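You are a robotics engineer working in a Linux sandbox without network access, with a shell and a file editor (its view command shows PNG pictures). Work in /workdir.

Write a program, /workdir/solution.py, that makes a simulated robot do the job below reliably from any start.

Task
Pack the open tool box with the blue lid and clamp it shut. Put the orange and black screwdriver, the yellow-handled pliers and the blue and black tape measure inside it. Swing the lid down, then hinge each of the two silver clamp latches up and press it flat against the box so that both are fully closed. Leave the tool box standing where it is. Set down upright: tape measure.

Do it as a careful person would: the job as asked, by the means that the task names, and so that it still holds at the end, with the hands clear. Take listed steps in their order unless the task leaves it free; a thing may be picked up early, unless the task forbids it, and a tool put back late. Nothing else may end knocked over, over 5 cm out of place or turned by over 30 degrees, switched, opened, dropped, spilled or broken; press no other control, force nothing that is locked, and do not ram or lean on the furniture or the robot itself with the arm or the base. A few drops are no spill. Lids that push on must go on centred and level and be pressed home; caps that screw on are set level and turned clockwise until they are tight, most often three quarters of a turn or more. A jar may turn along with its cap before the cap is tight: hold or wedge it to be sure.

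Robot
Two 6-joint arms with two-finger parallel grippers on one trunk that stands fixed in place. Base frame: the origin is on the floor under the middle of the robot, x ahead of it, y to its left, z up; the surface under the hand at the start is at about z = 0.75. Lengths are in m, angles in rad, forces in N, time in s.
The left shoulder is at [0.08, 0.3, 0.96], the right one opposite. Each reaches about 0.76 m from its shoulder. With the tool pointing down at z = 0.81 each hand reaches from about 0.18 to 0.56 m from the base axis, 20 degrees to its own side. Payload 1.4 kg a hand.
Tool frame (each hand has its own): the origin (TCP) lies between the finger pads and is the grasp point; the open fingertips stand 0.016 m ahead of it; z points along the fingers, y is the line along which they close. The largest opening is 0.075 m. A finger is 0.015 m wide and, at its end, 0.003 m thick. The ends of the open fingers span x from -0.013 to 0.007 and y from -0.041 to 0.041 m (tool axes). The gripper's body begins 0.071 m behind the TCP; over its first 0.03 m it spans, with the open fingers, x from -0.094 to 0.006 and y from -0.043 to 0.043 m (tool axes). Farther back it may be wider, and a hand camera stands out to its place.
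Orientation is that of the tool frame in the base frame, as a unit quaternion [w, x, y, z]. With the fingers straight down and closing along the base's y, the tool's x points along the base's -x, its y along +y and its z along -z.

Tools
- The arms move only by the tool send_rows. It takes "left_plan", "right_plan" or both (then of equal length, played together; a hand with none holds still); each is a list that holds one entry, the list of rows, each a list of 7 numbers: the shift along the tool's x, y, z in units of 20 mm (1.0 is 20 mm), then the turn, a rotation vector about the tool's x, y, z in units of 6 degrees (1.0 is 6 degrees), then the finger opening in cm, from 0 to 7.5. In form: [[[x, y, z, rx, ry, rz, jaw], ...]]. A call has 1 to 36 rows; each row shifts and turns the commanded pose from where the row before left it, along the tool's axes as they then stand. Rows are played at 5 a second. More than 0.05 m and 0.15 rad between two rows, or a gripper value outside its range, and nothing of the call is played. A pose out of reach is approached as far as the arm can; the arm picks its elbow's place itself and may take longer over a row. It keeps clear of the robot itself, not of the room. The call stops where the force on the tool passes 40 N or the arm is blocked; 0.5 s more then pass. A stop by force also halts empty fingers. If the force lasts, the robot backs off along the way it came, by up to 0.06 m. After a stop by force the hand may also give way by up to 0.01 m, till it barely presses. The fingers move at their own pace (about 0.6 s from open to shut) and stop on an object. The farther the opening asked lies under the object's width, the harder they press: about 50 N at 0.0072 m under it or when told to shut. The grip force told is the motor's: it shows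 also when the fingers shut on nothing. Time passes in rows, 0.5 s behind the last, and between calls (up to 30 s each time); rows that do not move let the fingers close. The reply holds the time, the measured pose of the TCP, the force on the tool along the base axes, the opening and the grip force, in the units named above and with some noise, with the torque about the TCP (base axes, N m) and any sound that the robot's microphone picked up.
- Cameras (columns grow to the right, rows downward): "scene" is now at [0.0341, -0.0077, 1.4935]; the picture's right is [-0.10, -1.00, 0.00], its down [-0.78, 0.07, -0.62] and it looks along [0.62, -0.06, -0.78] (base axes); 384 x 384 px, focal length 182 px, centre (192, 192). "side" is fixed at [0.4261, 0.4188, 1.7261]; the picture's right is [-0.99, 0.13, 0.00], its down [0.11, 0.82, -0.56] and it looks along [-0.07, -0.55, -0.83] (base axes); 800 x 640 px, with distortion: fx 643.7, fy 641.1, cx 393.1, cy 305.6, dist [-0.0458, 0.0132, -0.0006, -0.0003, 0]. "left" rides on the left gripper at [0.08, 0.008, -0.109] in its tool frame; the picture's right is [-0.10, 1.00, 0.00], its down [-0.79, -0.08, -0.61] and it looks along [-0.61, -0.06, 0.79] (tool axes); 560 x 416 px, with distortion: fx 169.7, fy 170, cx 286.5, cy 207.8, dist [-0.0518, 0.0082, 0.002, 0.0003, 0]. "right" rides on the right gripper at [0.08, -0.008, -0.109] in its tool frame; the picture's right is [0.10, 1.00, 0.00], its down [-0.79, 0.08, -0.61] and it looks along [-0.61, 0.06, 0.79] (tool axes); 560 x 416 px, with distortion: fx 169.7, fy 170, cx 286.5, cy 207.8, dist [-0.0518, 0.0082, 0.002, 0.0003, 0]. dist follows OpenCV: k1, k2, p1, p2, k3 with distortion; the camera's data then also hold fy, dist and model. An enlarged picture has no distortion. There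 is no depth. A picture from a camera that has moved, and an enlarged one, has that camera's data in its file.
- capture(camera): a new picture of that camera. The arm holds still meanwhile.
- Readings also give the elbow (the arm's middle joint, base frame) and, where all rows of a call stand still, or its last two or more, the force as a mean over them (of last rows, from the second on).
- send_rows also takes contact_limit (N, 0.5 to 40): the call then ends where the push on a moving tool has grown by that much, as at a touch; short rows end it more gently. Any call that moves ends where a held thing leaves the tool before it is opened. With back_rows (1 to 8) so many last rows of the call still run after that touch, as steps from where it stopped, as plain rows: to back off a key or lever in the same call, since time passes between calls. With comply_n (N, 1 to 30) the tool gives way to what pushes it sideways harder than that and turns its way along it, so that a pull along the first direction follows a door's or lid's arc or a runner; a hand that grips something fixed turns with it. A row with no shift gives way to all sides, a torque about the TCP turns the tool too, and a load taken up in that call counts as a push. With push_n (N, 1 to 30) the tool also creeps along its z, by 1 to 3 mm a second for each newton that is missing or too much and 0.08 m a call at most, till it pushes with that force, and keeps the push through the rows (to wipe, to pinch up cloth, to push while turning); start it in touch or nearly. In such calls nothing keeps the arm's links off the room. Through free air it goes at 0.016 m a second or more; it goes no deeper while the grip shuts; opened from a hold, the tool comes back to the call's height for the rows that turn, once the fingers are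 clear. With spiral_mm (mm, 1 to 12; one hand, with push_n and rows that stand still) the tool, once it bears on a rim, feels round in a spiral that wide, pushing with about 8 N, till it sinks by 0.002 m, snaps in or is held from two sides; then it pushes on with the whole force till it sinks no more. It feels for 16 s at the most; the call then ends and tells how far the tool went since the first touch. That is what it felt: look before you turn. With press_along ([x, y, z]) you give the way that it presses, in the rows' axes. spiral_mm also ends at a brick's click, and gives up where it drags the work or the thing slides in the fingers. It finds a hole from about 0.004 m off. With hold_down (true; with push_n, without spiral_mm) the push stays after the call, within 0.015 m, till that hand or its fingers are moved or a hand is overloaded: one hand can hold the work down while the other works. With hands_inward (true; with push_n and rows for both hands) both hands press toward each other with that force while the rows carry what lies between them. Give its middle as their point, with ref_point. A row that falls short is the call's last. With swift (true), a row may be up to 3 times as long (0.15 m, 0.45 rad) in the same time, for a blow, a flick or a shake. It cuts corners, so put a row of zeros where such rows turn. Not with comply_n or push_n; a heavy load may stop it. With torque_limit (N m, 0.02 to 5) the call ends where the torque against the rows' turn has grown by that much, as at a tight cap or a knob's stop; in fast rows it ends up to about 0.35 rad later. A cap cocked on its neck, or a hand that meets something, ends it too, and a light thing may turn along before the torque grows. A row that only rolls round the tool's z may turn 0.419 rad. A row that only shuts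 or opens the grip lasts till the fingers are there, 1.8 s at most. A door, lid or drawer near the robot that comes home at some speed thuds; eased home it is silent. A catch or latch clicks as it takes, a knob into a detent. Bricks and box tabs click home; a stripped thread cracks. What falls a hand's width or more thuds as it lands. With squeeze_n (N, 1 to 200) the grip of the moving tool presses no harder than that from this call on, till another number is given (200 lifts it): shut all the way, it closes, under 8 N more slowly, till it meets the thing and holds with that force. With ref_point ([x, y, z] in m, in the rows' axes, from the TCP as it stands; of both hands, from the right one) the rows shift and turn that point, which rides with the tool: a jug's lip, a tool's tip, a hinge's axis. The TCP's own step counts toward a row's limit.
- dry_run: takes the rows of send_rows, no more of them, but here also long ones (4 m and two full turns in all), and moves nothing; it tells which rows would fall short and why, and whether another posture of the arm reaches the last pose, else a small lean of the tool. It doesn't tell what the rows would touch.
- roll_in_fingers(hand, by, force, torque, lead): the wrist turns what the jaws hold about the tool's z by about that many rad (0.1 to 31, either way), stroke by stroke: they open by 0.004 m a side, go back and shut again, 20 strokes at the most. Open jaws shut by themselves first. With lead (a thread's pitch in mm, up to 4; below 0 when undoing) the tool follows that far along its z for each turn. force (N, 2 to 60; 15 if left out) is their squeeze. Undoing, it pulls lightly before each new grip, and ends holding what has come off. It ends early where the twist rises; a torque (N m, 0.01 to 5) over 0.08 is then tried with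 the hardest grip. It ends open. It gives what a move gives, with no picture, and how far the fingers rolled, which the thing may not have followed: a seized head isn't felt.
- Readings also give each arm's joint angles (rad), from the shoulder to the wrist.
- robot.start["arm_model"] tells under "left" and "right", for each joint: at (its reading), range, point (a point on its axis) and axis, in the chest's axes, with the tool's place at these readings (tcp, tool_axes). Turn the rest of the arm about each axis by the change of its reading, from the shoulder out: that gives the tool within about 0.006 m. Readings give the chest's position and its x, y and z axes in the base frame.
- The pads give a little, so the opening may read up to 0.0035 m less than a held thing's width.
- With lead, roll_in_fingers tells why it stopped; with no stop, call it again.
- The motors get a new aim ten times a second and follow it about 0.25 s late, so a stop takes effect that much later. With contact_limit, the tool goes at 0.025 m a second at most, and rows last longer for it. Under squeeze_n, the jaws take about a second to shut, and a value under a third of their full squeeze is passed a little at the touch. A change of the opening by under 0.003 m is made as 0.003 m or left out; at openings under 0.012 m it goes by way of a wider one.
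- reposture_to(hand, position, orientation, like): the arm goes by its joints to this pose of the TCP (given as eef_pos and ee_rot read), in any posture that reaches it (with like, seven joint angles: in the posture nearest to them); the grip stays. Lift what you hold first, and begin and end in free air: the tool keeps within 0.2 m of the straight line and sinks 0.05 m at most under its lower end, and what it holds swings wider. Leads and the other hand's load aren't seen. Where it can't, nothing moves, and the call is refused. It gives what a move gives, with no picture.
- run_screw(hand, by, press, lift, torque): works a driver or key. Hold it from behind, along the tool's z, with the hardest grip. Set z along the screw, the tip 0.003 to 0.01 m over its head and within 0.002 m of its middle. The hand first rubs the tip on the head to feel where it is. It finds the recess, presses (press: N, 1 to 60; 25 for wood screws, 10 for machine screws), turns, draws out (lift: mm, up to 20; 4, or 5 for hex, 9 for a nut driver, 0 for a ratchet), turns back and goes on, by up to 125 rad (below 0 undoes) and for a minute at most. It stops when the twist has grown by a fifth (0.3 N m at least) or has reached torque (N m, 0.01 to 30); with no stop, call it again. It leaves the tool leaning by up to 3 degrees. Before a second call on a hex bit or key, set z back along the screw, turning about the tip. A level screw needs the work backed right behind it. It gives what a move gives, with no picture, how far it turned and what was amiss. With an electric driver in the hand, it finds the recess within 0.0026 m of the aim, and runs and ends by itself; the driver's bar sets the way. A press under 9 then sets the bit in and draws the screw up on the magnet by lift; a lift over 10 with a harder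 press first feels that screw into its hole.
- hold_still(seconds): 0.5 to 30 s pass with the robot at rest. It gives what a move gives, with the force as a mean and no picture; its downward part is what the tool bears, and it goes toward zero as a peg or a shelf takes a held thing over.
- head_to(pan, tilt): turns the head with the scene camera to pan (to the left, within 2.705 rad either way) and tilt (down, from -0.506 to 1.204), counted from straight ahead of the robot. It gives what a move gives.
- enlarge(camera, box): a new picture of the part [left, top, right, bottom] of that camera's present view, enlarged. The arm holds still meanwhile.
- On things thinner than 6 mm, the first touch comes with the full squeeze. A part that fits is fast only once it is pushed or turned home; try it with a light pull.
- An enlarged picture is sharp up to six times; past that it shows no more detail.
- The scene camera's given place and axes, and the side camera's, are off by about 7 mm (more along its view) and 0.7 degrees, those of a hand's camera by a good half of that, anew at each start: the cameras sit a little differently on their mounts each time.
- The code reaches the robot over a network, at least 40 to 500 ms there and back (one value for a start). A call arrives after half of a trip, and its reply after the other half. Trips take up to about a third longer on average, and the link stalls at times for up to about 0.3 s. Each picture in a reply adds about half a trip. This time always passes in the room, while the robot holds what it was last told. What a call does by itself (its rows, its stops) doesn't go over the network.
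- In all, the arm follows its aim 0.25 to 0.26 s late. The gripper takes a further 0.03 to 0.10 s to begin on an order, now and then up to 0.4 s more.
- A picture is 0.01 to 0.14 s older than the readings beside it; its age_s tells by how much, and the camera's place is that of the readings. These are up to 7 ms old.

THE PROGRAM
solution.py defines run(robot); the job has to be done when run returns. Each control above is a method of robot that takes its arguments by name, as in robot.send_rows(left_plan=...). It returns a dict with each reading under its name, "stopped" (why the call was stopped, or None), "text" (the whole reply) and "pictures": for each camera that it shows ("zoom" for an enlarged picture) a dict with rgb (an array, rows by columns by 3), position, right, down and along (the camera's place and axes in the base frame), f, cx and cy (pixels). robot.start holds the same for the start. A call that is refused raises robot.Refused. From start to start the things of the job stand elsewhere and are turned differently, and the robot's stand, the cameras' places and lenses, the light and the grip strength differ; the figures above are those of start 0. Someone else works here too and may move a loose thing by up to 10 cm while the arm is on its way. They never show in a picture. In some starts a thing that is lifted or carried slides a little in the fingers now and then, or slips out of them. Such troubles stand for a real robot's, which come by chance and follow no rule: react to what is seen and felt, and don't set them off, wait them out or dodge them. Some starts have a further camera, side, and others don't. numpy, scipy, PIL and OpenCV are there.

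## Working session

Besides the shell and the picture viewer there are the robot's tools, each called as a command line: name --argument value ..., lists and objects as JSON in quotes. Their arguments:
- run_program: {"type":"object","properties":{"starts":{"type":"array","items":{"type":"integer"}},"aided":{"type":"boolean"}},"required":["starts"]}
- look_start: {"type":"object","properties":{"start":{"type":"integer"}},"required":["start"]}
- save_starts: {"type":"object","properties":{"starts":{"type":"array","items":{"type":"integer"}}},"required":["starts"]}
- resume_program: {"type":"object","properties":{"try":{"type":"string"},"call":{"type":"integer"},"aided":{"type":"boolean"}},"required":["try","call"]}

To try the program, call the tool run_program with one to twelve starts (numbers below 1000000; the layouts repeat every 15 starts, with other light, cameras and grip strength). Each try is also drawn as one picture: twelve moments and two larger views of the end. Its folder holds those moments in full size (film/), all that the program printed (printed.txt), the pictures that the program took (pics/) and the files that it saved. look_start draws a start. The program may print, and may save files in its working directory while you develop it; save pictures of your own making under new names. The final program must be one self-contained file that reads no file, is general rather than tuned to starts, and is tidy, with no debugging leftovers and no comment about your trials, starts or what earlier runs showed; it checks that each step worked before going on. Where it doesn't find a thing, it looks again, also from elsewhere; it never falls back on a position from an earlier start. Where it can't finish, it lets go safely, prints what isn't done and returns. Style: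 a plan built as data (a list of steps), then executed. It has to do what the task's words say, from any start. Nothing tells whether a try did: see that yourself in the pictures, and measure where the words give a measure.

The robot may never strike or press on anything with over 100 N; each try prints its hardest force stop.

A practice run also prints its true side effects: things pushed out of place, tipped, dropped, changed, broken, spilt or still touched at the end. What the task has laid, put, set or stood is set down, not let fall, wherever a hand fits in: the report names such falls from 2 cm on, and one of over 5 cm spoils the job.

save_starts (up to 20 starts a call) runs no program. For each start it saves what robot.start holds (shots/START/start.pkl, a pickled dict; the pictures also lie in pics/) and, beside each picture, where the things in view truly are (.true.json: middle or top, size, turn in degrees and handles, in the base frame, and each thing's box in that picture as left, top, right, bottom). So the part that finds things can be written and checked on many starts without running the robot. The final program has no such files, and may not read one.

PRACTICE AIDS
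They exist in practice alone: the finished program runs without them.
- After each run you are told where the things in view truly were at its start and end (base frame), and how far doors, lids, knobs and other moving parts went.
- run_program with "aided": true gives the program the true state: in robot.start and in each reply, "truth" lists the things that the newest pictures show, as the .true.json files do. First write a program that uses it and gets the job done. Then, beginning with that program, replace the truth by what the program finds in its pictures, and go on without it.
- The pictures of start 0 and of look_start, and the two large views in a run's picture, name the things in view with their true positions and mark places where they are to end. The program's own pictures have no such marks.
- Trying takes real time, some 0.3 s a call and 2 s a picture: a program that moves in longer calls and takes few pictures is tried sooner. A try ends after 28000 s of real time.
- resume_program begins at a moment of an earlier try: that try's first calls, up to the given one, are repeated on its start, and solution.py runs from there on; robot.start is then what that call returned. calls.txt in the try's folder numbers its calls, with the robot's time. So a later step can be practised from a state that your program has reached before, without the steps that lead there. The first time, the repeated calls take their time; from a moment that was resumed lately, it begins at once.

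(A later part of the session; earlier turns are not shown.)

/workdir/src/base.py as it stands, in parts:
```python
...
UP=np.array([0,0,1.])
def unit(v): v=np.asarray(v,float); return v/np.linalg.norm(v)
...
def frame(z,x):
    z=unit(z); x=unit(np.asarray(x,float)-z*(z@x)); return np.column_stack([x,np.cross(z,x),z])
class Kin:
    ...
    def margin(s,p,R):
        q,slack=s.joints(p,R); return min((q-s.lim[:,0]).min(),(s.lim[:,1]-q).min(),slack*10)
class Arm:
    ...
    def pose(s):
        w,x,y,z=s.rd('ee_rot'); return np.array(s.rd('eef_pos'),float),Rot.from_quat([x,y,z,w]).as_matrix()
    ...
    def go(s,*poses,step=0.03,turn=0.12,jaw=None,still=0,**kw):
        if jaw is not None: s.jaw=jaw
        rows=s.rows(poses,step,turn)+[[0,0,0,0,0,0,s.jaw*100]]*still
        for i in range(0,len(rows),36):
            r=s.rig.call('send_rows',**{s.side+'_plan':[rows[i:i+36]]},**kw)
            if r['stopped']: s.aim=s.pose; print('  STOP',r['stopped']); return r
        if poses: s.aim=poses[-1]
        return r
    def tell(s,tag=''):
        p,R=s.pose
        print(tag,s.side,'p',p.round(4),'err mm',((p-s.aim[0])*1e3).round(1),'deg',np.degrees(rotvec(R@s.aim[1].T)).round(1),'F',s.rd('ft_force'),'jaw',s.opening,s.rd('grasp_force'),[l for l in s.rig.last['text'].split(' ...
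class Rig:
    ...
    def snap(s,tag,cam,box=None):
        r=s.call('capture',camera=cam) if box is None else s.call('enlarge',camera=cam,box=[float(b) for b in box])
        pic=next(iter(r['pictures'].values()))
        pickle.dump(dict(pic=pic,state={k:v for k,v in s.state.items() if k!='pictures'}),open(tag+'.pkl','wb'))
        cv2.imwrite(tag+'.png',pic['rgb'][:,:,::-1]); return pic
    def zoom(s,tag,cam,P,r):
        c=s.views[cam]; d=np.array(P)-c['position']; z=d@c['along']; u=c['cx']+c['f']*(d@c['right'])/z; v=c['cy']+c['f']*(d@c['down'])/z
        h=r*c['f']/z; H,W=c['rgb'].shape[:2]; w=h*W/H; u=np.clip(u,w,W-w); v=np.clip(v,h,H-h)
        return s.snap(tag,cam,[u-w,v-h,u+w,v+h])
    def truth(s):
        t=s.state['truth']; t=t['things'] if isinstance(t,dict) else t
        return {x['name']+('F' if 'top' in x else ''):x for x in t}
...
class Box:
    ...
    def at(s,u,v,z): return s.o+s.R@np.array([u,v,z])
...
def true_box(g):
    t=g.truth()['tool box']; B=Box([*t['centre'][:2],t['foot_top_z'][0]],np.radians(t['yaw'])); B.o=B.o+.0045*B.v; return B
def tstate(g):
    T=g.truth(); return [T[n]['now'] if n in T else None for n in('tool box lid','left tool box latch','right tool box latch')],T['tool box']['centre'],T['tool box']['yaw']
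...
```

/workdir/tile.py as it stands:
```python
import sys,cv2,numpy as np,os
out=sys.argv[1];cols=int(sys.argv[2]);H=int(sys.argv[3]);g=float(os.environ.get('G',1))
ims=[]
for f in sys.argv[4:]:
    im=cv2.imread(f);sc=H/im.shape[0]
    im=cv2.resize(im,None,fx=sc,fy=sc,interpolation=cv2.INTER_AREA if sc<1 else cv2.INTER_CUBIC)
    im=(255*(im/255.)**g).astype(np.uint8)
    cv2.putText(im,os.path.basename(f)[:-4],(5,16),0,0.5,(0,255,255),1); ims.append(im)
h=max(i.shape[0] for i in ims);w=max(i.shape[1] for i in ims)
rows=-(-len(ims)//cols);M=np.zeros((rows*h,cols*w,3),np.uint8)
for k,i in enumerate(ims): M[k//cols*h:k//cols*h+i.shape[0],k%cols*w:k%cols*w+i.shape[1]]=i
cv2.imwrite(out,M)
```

View /workdir/v/a.png

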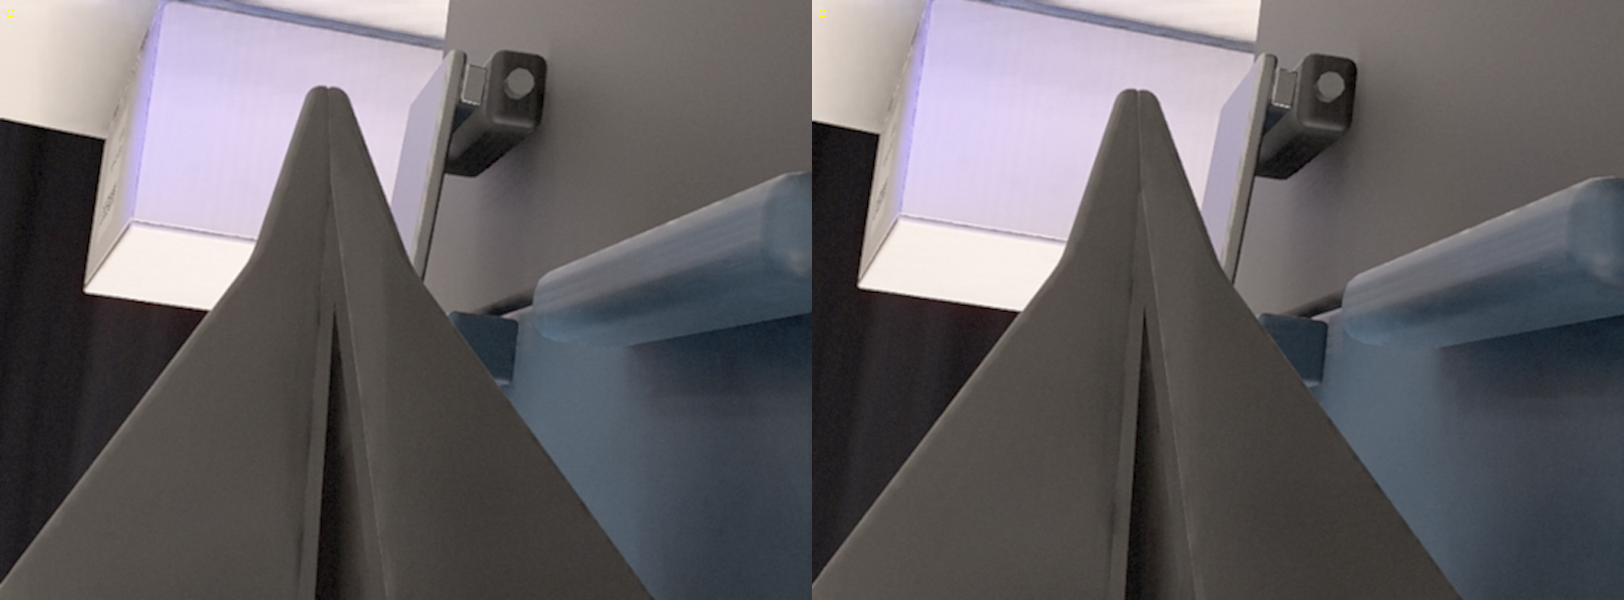

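```bash
cd /workdir; cat > src/e5.py <<'E'
def run(robot):
    g=Rig(robot); L,R=g.left,g.right
    g.views={c:g.snap('v'+c,c) for c in('scene','side')}
    B=true_box(g)
    L.go((L.pose[0]+.05*UP,L.pose[1]),(L.pose[0]+.1*UP+[-.1,.15,0],L.pose[1]))
    z=unit(B.u-.3*UP); Q=frame(z,-UP); P=B.at(-.06,-.142,.142)-Q@[.08,-.008,-.109]; print(R.kin.margin(P,Q))
    R.go((R.aim[0]+[0,0,.07],R.aim[1]),(P-.04*B.v+.04*UP,Q),(P,Q)); R.tell('look')
    g.views['right']=g.snap('w','right'); g.zoom('a','right',B.at(.1,-.11,.125),.045)
    g.zoom('b','side',B.at(.112,-.11,.125),.045)
E
cat src/base.py src/e5.py > solution.py
```

```text
(no output)
```

resume_program --try "runs/010_start1" --call 75 --aided true

```text
start 1: the program ran to its end; ended at 110 s after 7 calls; force stops 0; side effects: none; picture: runs/012_start1/film.png
truly, at the start (base frame, m): cross screwdriver middle [0.283, -0.071, 0.765], turned -135.0 degrees; tool box top [0.587, -0.092, 0.754], turned -45.0 degrees; pliers middle [0.56, 0.217, 0.758], turned -135.0 degrees; tape measure middle [0.424, 0.071, 0.783], turned -135.0 degrees; tool box lid middle [0.706, 0.028, 0.965], turned to 105.0 degrees (shut 0.0, open 105.0); left tool box latch middle [0.412, -0.108, 0.832], turned to 90.0 degrees (shut 0.0, open 90.0); right tool box latch middle [0.571, -0.267, 0.832], turned to 90.0 degrees (shut 0.0, open 90.0); test lamp switch middle [0.464, -0.479, 0.779], turned to 7.0 degrees (shut -7.0, open 7.0); violet test lamp middle [0.495, -0.475, 0.792], turned 97.0 degrees; tool box middle [0.584, -0.095, 0.811], turned -45.0 degrees; tracker power switch middle [0.386, -0.598, 0.8], turned to -7.0 degrees (shut -7.0, open 7.0); violet test lamp cord middle [0.216, -0.544, 0.756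]; log key middle [0.35, -0.633, 0.798], slid to -0.0 (shut 0.0, open 0.005); calibration key middle [0.315, -0.668, 0.798], slid to -0.0 (shut 0.0, open 0.005); record key middle [0.279, -0.704, 0.798], slid to -0.0 (shut 0.0, open 0.005)
truly, at the end (base frame, m): cross screwdriver middle [0.283, -0.071, 0.765], turned -135.0 degrees; tool box top [0.624, -0.08, 0.754], turned -40.0 degrees; pliers middle [0.56, 0.217, 0.758], turned -135.0 degrees; tape measure middle [0.424, 0.071, 0.783], turned -135.0 degrees; tool box lid middle [0.623, -0.082, 0.915], turned to -0.0 degrees (shut 0.0, open 105.0); left tool box latch middle [0.452, -0.113, 0.832], turned to 90.0 degrees (shut 0.0, open 90.0); right tool box latch middle [0.637, -0.241, 0.87], turned to 4.3 degrees (shut 0.0, open 90.0); tool box middle [0.622, -0.083, 0.811], turned -40.0 degrees; violet test lamp middle [0.495, -0.475, 0.792], turned 97.0 degrees; test lamp switch middle [0.464, -0.479, 0.779], turned to 7.0 degrees (shut -7.0, open 7.0); tracker power switch middle [0.386, -0.598, 0.8], turned to -7.0 degrees (shut -7.0, open 7.0)
truly, parts that move: tool box lid turns from 0 (shut) to 105 (open) degrees: 105 at the start, -0 to 105 on the way, -0 at the end; left tool box latch turns from 0 (shut) to 90 (open) degrees: 90 at the start, 90 to 90 on the way, 90 at the end; right tool box latch turns from 0 (shut) to 90 (open) degrees: 90 at the start, 4.3 to 90 on the way, 4.3 at the end; test lamp switch turns from -7 (shut) to 7 (open) degrees: 7 at the start, 7 to 7 on the way, 7 at the end; tracker power switch turns from -7 (shut) to 7 (open) degrees: -7 at the start, -7 to -7 on the way, -7 at the end; log key slides from 0 (shut) to 5 (open) mm: -0 at the start, -0 to -0 on the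 way, -0 at the end; calibration key slides from 0 (shut) to 5 (open) mm: -0 at the start, -0 to -0 on the way, -0 at the end; record key slides from 0 (shut) to 5 (open) mm: -0 at the start, -0 to -0 on the way, -0 at the end
0.5298170528240251
look right p [ 0.5863 -0.2285  0.9386] err mm [-4.1 -2.   1.3] deg [0.2 0.1 0.5] F [-6.8, -3.5, 0.8] jaw 0.0 36.9 []
```

```bash
cd /workdir; P=$(ls -d runs/*|tail -1); G=0.6 python3 tile.py v/a.png 2 700 $P/a.png $P/b.png
```

```text
(no output)
```

View /workdir/v/a.png

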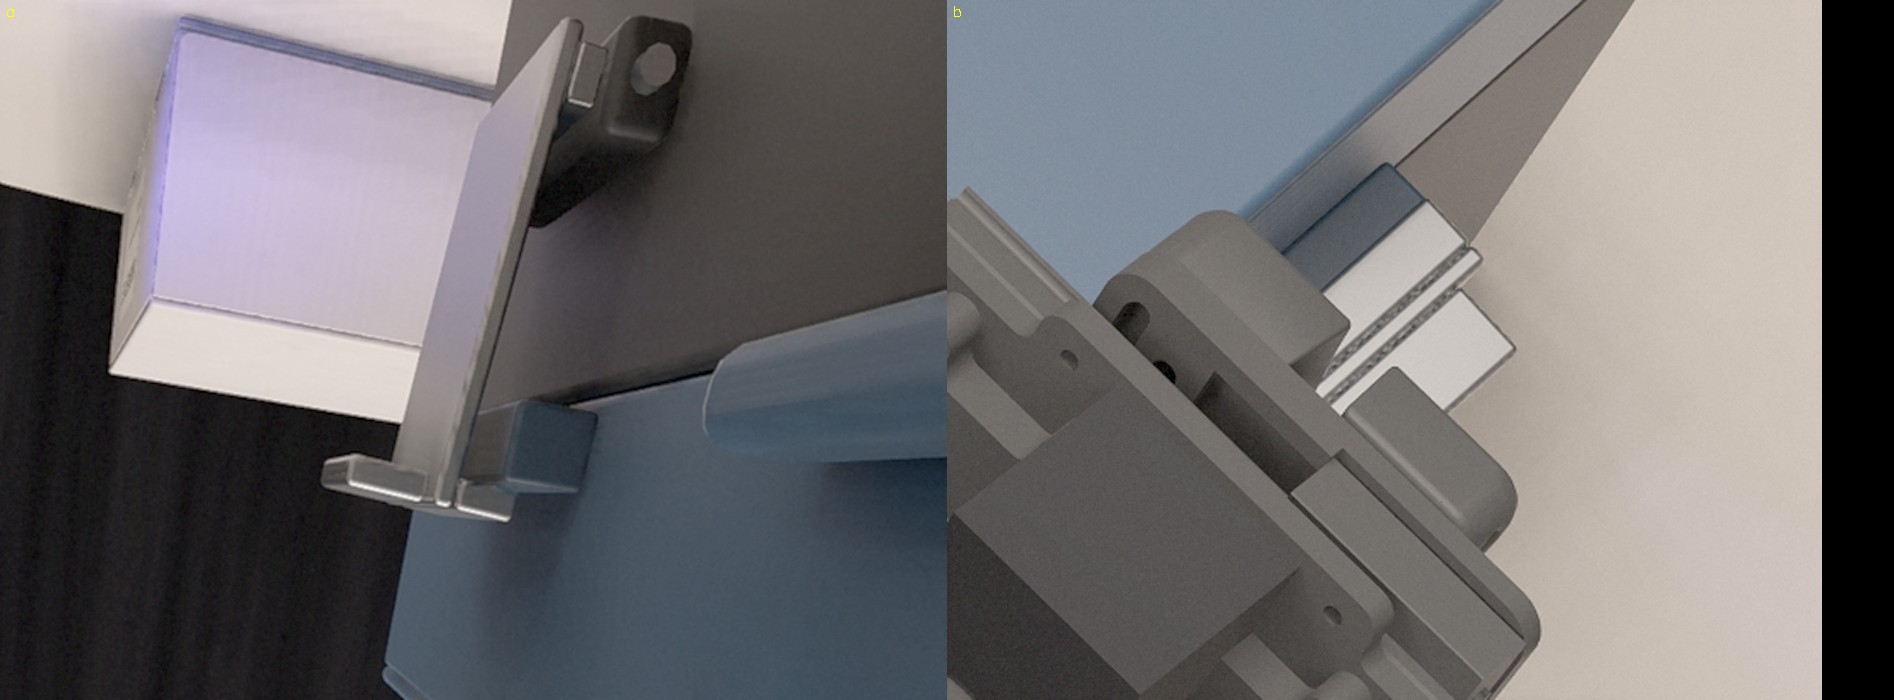

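```bash
cd /workdir
cat > src/e6.py <<'E'
def run(robot):
    g=Rig(robot); L,R=g.left,g.right
    g.views={c:g.snap('v'+c,c) for c in('scene','side')}
    B=true_box(g)
    L.go((L.pose[0]+.05*UP,L.pose[1]),(L.pose[0]+.1*UP+[-.1,.15,0],L.pose[1]))
    th=np.radians(40); z=B.v*np.cos(th)-UP*np.sin(th); y=B.v*np.sin(th)+UP*np.cos(th)
    P=B.at(.112,-.129,.137)+y*.0235+z*(.012-.016)
    for sx in(1,-1): print(R.kin.margin(P,frame(z,sx*B.u)))
    Q=frame(z,-B.u)
    R.go((R.aim[0]+[0,0,.03]-.03*B.v,R.aim[1]),(B.at(.112,-.129,.137)+y*.0235-.05*z,Q),jaw=.072); R.tell('pre')
    R.go((P,Q),step=.005); R.go((2*P-R.pose[0],Q)); R.tell('in')
    g.snap('h0','right',[180,100,390,256]); g.zoom('z0','scene',B.at(.112,-.11,.15),.06)
    for f in(8,15,25,35,200):
        R.go(jaw=0,still=5,squeeze_n=f); print(tstate(g),end=''); R.tell(f)
        g.snap('h%d'%f,'right',[180,100,390,256])
    R.go(jaw=.072,still=3); R.go((P-.05*z,Q)); print(tstate(g)); g.zoom('z1','scene',B.at(.112,-.11,.15),.06)
E
cat src/base.py src/e6.py > solution.py
```

```text
(no output)
```

resume_program --try "runs/010_start1" --call 75 --aided true

```text
start 1: the program ran to its end; ended at 126 s after 21 calls; force stops 0; side effects: none; picture: runs/013_start1/film.png
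truly, at the start (base frame, m): cross screwdriver middle [0.283, -0.071, 0.765], turned -135.0 degrees; tool box top [0.587, -0.092, 0.754], turned -45.0 degrees; pliers middle [0.56, 0.217, 0.758], turned -135.0 degrees; tape measure middle [0.424, 0.071, 0.783], turned -135.0 degrees; tool box lid middle [0.706, 0.028, 0.965], turned to 105.0 degrees (shut 0.0, open 105.0); left tool box latch middle [0.412, -0.108, 0.832], turned to 90.0 degrees (shut 0.0, open 90.0); right tool box latch middle [0.571, -0.267, 0.832], turned to 90.0 degrees (shut 0.0, open 90.0); test lamp switch middle [0.464, -0.479, 0.779], turned to 7.0 degrees (shut -7.0, open 7.0); violet test lamp middle [0.495, -0.475, 0.792], turned 97.0 degrees; tool box middle [0.584, -0.095, 0.811], turned -45.0 degrees; tracker power switch middle [0.386, -0.598, 0.8], turned to -7.0 degrees (shut -7.0, open 7.0); violet test lamp cord middle [0.216, -0.544, 0.756]; log key middle [0.35, -0.633, 0.798], slid to -0.0 (shut 0.0, open 0.005); calibration key middle [0.315, -0.668, 0.798], slid to -0.0 (shut 0.0, open 0.005); record key middle [0.279, -0.704, 0.798], slid to -0.0 (shut 0.0, open 0.005)
truly, at the end (base frame, m): cross screwdriver middle [0.283, -0.071, 0.765], turned -135.0 degrees; tool box top [0.63, -0.07, 0.754], turned -37.0 degrees; pliers middle [0.56, 0.217, 0.758], turned -135.0 degrees; tape measure middle [0.424, 0.071, 0.783], turned -135.0 degrees; tool box lid middle [0.628, -0.072, 0.915], turned to -0.0 degrees (shut 0.0, open 105.0); left tool box latch middle [0.459, -0.11, 0.832], turned to 90.0 degrees (shut 0.0, open 90.0); right tool box latch middle [0.65, -0.229, 0.871], turned to 0.0 degrees (shut 0.0, open 90.0); tool box middle [0.627, -0.074, 0.811],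 turned -37.0 degrees; violet test lamp middle [0.495, -0.475, 0.792], turned 97.0 degrees; test lamp switch middle [0.464, -0.479, 0.779], turned to 7.0 degrees (shut -7.0, open 7.0); tracker power switch middle [0.386, -0.598, 0.8], turned to -7.0 degrees (shut -7.0, open 7.0); mailer box lid middle [1.02, -0.38, 0.825], turned to -0.0 degrees (shut 0.0, open 125.0)
truly, parts that move: tool box lid turns from 0 (shut) to 105 (open) degrees: 105 at the start, -0 to 105 on the way, -0 at the end; left tool box latch turns from 0 (shut) to 90 (open) degrees: 90 at the start, 90 to 90 on the way, 90 at the end; right tool box latch turns from 0 (shut) to 90 (open) degrees: 90 at the start, -0 to 90 on the way, 0 at the end; test lamp switch turns from -7 (shut) to 7 (open) degrees: 7 at the start, 7 to 7 on the way, 7 at the end; tracker power switch turns from -7 (shut) to 7 (open) degrees: -7 at the start, -7 to -7 on the way, -7 at the end; log key slides from 0 (shut) to 5 (open) mm: -0 at the start, -0 to -0 on the way, -0 at the end; calibration key slides from 0 (shut) to 5 (open) mm: -0 at the start, -0 to -0 on the way, -0 at the end; record key slides from 0 (shut) to 5 (open) mm: -0 at the start, -0 to -0 on the way, -0 at the end
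-0.1892716521286113
0.3015860595156372
pre right p [ 0.6101 -0.2692  0.9431] err mm [-2.8 -0.1  6. ] deg [-0.5 -0.9  0.2] F [1.5, -0.6, 0.7] jaw 0.0724 0.1 []
in right p [ 0.6378 -0.243   0.9156] err mm [-1.3 -3.8 16.8] deg [ 0.5 -1.6  0.4] F [-5.8, -0.1, 1.8] jaw 0.0724 0.2 []
([-0.0, 90.0, 3.7], [0.622, -0.083, 0.811], -39.0)8 right p [ 0.6414 -0.2404  0.9175] err mm [ 2.3 -1.2 18.7] deg [ 1.6 -2.5  0.5] F [3.2, -1.2, 3.1] jaw 0.0656 7.2 []
([-0.0, 90.0, 3.2], [0.622, -0.083, 0.811], -39.0)15 right p [ 0.6415 -0.2403  0.9175] err mm [ 2.4 -1.1 18.7] deg [ 1.6 -2.5  0.5] F [-0.1, -0.7, 1.8] jaw 0.0649 13.2 []
([-0.0, 90.0, -0.0], [0.623, -0.082, 0.811], -39.0)25 right p [ 0.6411 -0.2416  0.9195] err mm [ 2.  -2.4 20.7] deg [ 2.5 -2.2  0.3] F [0.2, -1.1, 2.0] jaw 0.0581 21.3 ['heard: click']
([-0.0, 90.0, -0.0], [0.623, -0.082, 0.811], -39.0)35 right p [ 0.641  -0.2417  0.9194] err mm [ 1.9 -2.5 20.6] deg [ 2.7 -2.2  0.4] F [-3.8, -1.5, 1.3] jaw 0.0578 31.8 []
  STOP stopped in row 4 (right hand): the held thing left the tool; the commanded pose is now the measured one
([-0.0, 90.0, 0.0], [0.626, -0.075, 0.811], -37.0)200 right p [ 0.6404 -0.2405  0.9126] err mm [0. 0. 0.] deg [0. 0. 0.] F [0.4, -0.3, -0.5] jaw 0.0 38.2 ['stopped in row 4 (right hand): the held thing left the tool; the commanded pose is now the measured one']
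([-0.0, 90.0, 0.0], [0.627, -0.074, 0.811], -37.0)
```

```bash
cd /workdir; P=$(ls -d runs/*|tail -1); G=0.6 python3 tile.py v/a.png 3 400 $P/h0.png $P/h8.png $P/h25.png $P/h200.png $P/z0.png $P/z1.png
```

```text
(no output)
```

View /workdir/v/a.png

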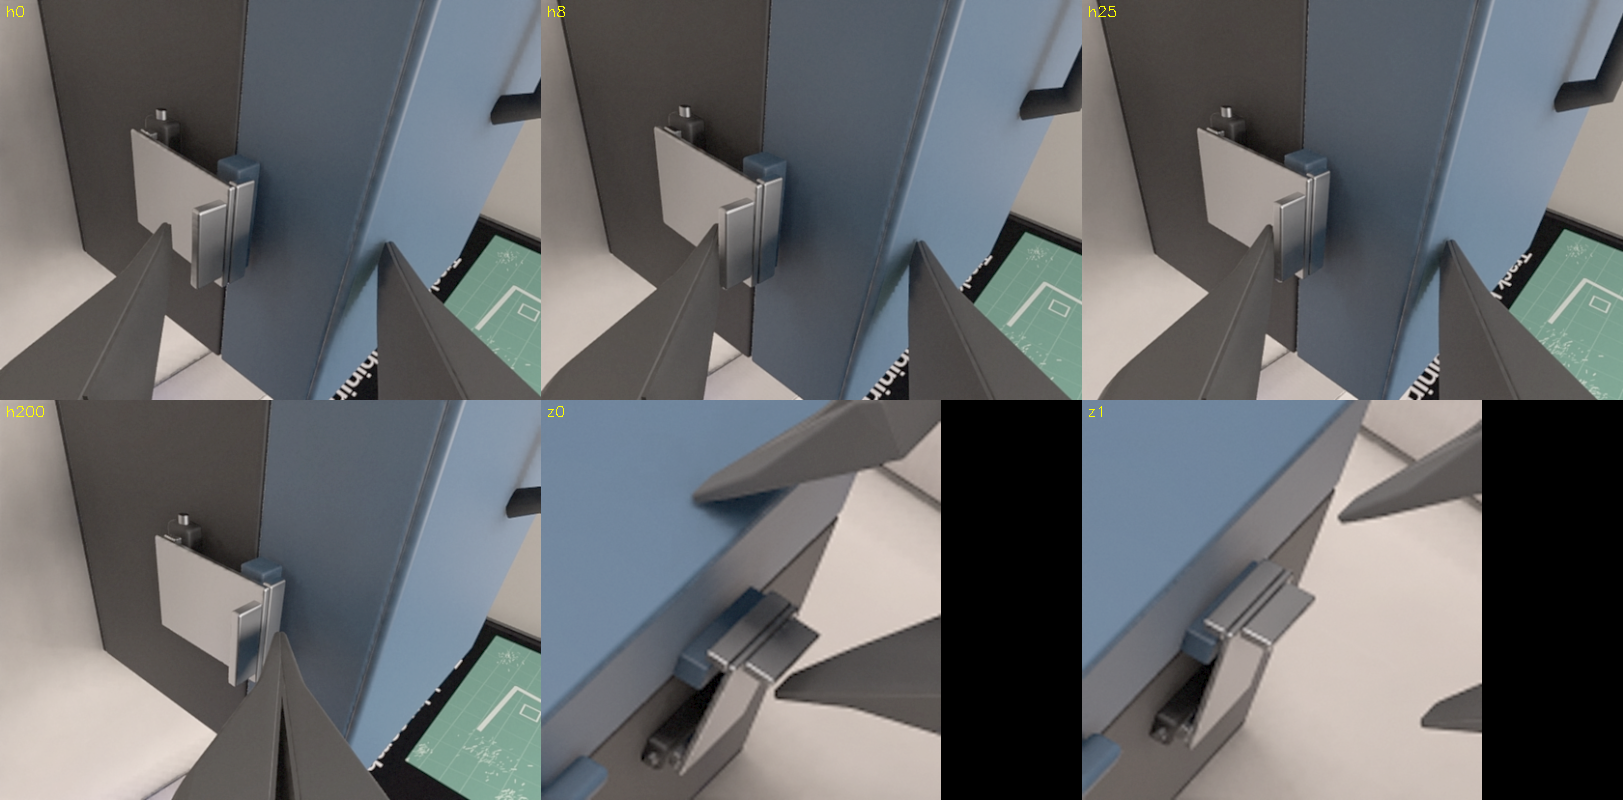

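```bash
cd /workdir
cat > src/e7.py <<'E'
def run(robot):
    g=Rig(robot); g.views=dict(robot.start['pictures']); L,R=g.left,g.right; B=true_box(g); T=g.truth()
    for cam in('side','scene'):
        for n,r in(('cross screwdriver',.11),('pliers',.11),('tape measure',.06),('left tool box latch',.06)):
            g.zoom(cam+'_'+n.split()[0],cam,T[n]['centre'],r)
        g.zoom(cam+'_box',cam,B.at(0,.03,.12),.27)
    def look(tag,cam,target,up,r):
        al=unit(target-cam); dn=unit(up-al*(al@up)); C=np.column_stack([np.cross(dn,al),dn,al])
        M=np.array([[-0.10,1,0],[-.79,-.08,-.61],[-.61,-.06,.79]]).T; U_,_,V=np.linalg.svd(M); Q=C@(U_@V).T; P=cam-Q@[.08,.008,-.109]
        print(tag,L.kin.margin(P,Q),P)
        L.go((L.aim[0]+.05*UP,L.aim[1]),(P+.05*UP,Q),(P,Q)); g.views['left']=g.snap(tag+'w','left'); g.zoom(tag,'left',target,r)
    t=np.array(T['tape measure']['centre']); p=np.array(T['pliers']['centre'])
    look('tp',t-.25*B.u+.05*UP,t-.02*UP,UP,.07)
    look('pl',p-.06*B.u+.25*UP,p+.0*B.u,B.u,.11)
    s=np.array(T['cross screwdriver']['centre'])
    look('sd',s-.08*B.u+.05*B.v+.27*UP,s,B.u+.3*B.v,.11)
E
cat src/base.py src/e7.py > solution.py
```

```text
(no output)
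```

run_program --starts '[4]' --aided true

```text
start 4: the program ran to its end; ended at 10 s after 19 calls; force stops 0; side effects: none; picture: runs/014_start4/film.png
truly, at the start (base frame, m): cross screwdriver middle [0.283, -0.071, 0.765], turned -135.0 degrees; tool box top [0.587, -0.092, 0.754], turned -45.0 degrees; pliers middle [0.56, 0.217, 0.758], turned -135.0 degrees; tape measure middle [0.424, 0.071, 0.783], turned -135.0 degrees; tool box lid middle [0.706, 0.028, 0.965], turned to 105.0 degrees (shut 0.0, open 105.0); left tool box latch middle [0.412, -0.108, 0.832], turned to 90.0 degrees (shut 0.0, open 90.0); right tool box latch middle [0.571, -0.267, 0.832], turned to 90.0 degrees (shut 0.0, open 90.0); test lamp switch middle [0.464, -0.479, 0.779], turned to 7.0 degrees (shut -7.0, open 7.0); violet test lamp middle [0.495, -0.475, 0.792], turned 97.0 degrees; tool box middle [0.584, -0.095, 0.811], turned -45.0 degrees; tracker power switch middle [0.386, -0.598, 0.8], turned to -7.0 degrees (shut -7.0, open 7.0); violet test lamp cord middle [0.216, -0.544, 0.756]; log key middle [0.35, -0.633, 0.798], slid to -0.0 (shut 0.0, open 0.005); calibration key middle [0.315, -0.668, 0.798], slid to -0.0 (shut 0.0, open 0.005); record key middle [0.279, -0.704, 0.798], slid to -0.0 (shut 0.0, open 0.005)
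truly, at the end (base frame, m): cross screwdriver middle [0.283, -0.071, 0.765], turned -135.0 degrees; tool box top [0.616, -0.095, 0.754], turned -53.0 degrees; pliers middle [0.56, 0.217, 0.758], turned -135.0 degrees; tape measure middle [0.424, 0.071, 0.783], turned -135.0 degrees; tool box lid middle [0.75, 0.008, 0.965], turned to 105.0 degrees (shut 0.0, open 105.0); left tool box latch middle [0.441, -0.088, 0.832], turned to 90.0 degrees (shut 0.0, open 90.0); right tool box latch middle [0.577, -0.266, 0.832], turned to 90.0 degrees (shut 0.0, open 90.0); test lamp switch middle [0.464, -0.479, 0.779], turned to 7.0 degrees (shut -7.0, open 7.0); violet test lamp middle [0.495, -0.475, 0.792], turned 97.0 degrees; tracker power switch middle [0.386, -0.598, 0.8], turned to -7.0 degrees (shut -7.0, open 7.0); tool box middle [0.613, -0.098, 0.811], turned -53.0 degrees; violet test lamp cord middle [0.216, -0.544, 0.756]; log key middle [0.35, -0.633, 0.798], slid to -0.0 (shut 0.0, open 0.005); calibration key middle [0.315, -0.668, 0.798], slid to -0.0 (shut 0.0, open 0.005); record key middle [0.279, -0.704, 0.798], slid to -0.0 (shut 0.0, open 0.005)
truly, parts that move: tool box lid turns from 0 (shut) to 105 (open) degrees: 105 at the start, 105 to 105 on the way, 105 at the end; left tool box latch turns from 0 (shut) to 90 (open) degrees: 90 at the start, 90 to 90 on the way, 90 at the end; right tool box latch turns from 0 (shut) to 90 (open) degrees: 90 at the start, 90 to 90 on the way, 90 at the end; test lamp switch turns from -7 (shut) to 7 (open) degrees: 7 at the start, 7 to 7 on the way, 7 at the end; tracker power switch turns from -7 (shut) to 7 (open) degrees: -7 at the start, -7 to -7 on the way, -7 at the end; log key slides from 0 (shut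) to 5 (open) mm: -0 at the start, -0 to -0 on the way, -0 at the end; calibration key slides from 0 (shut) to 5 (open) mm: -0 at the start, -0 to -0 on the way, -0 at the end; record key slides from 0 (shut) to 5 (open) mm: -0 at the start, -0 to -0 on the way, -0 at the end
tp 0.46983068958082796 [0.33881216 0.1560906  0.79362815]
pl -0.7567468216028617 [0.53782766 0.2390751  0.87563461]
sd -0.1676909442307739 [ 0.26916774 -0.02142621  0.90655938]
```

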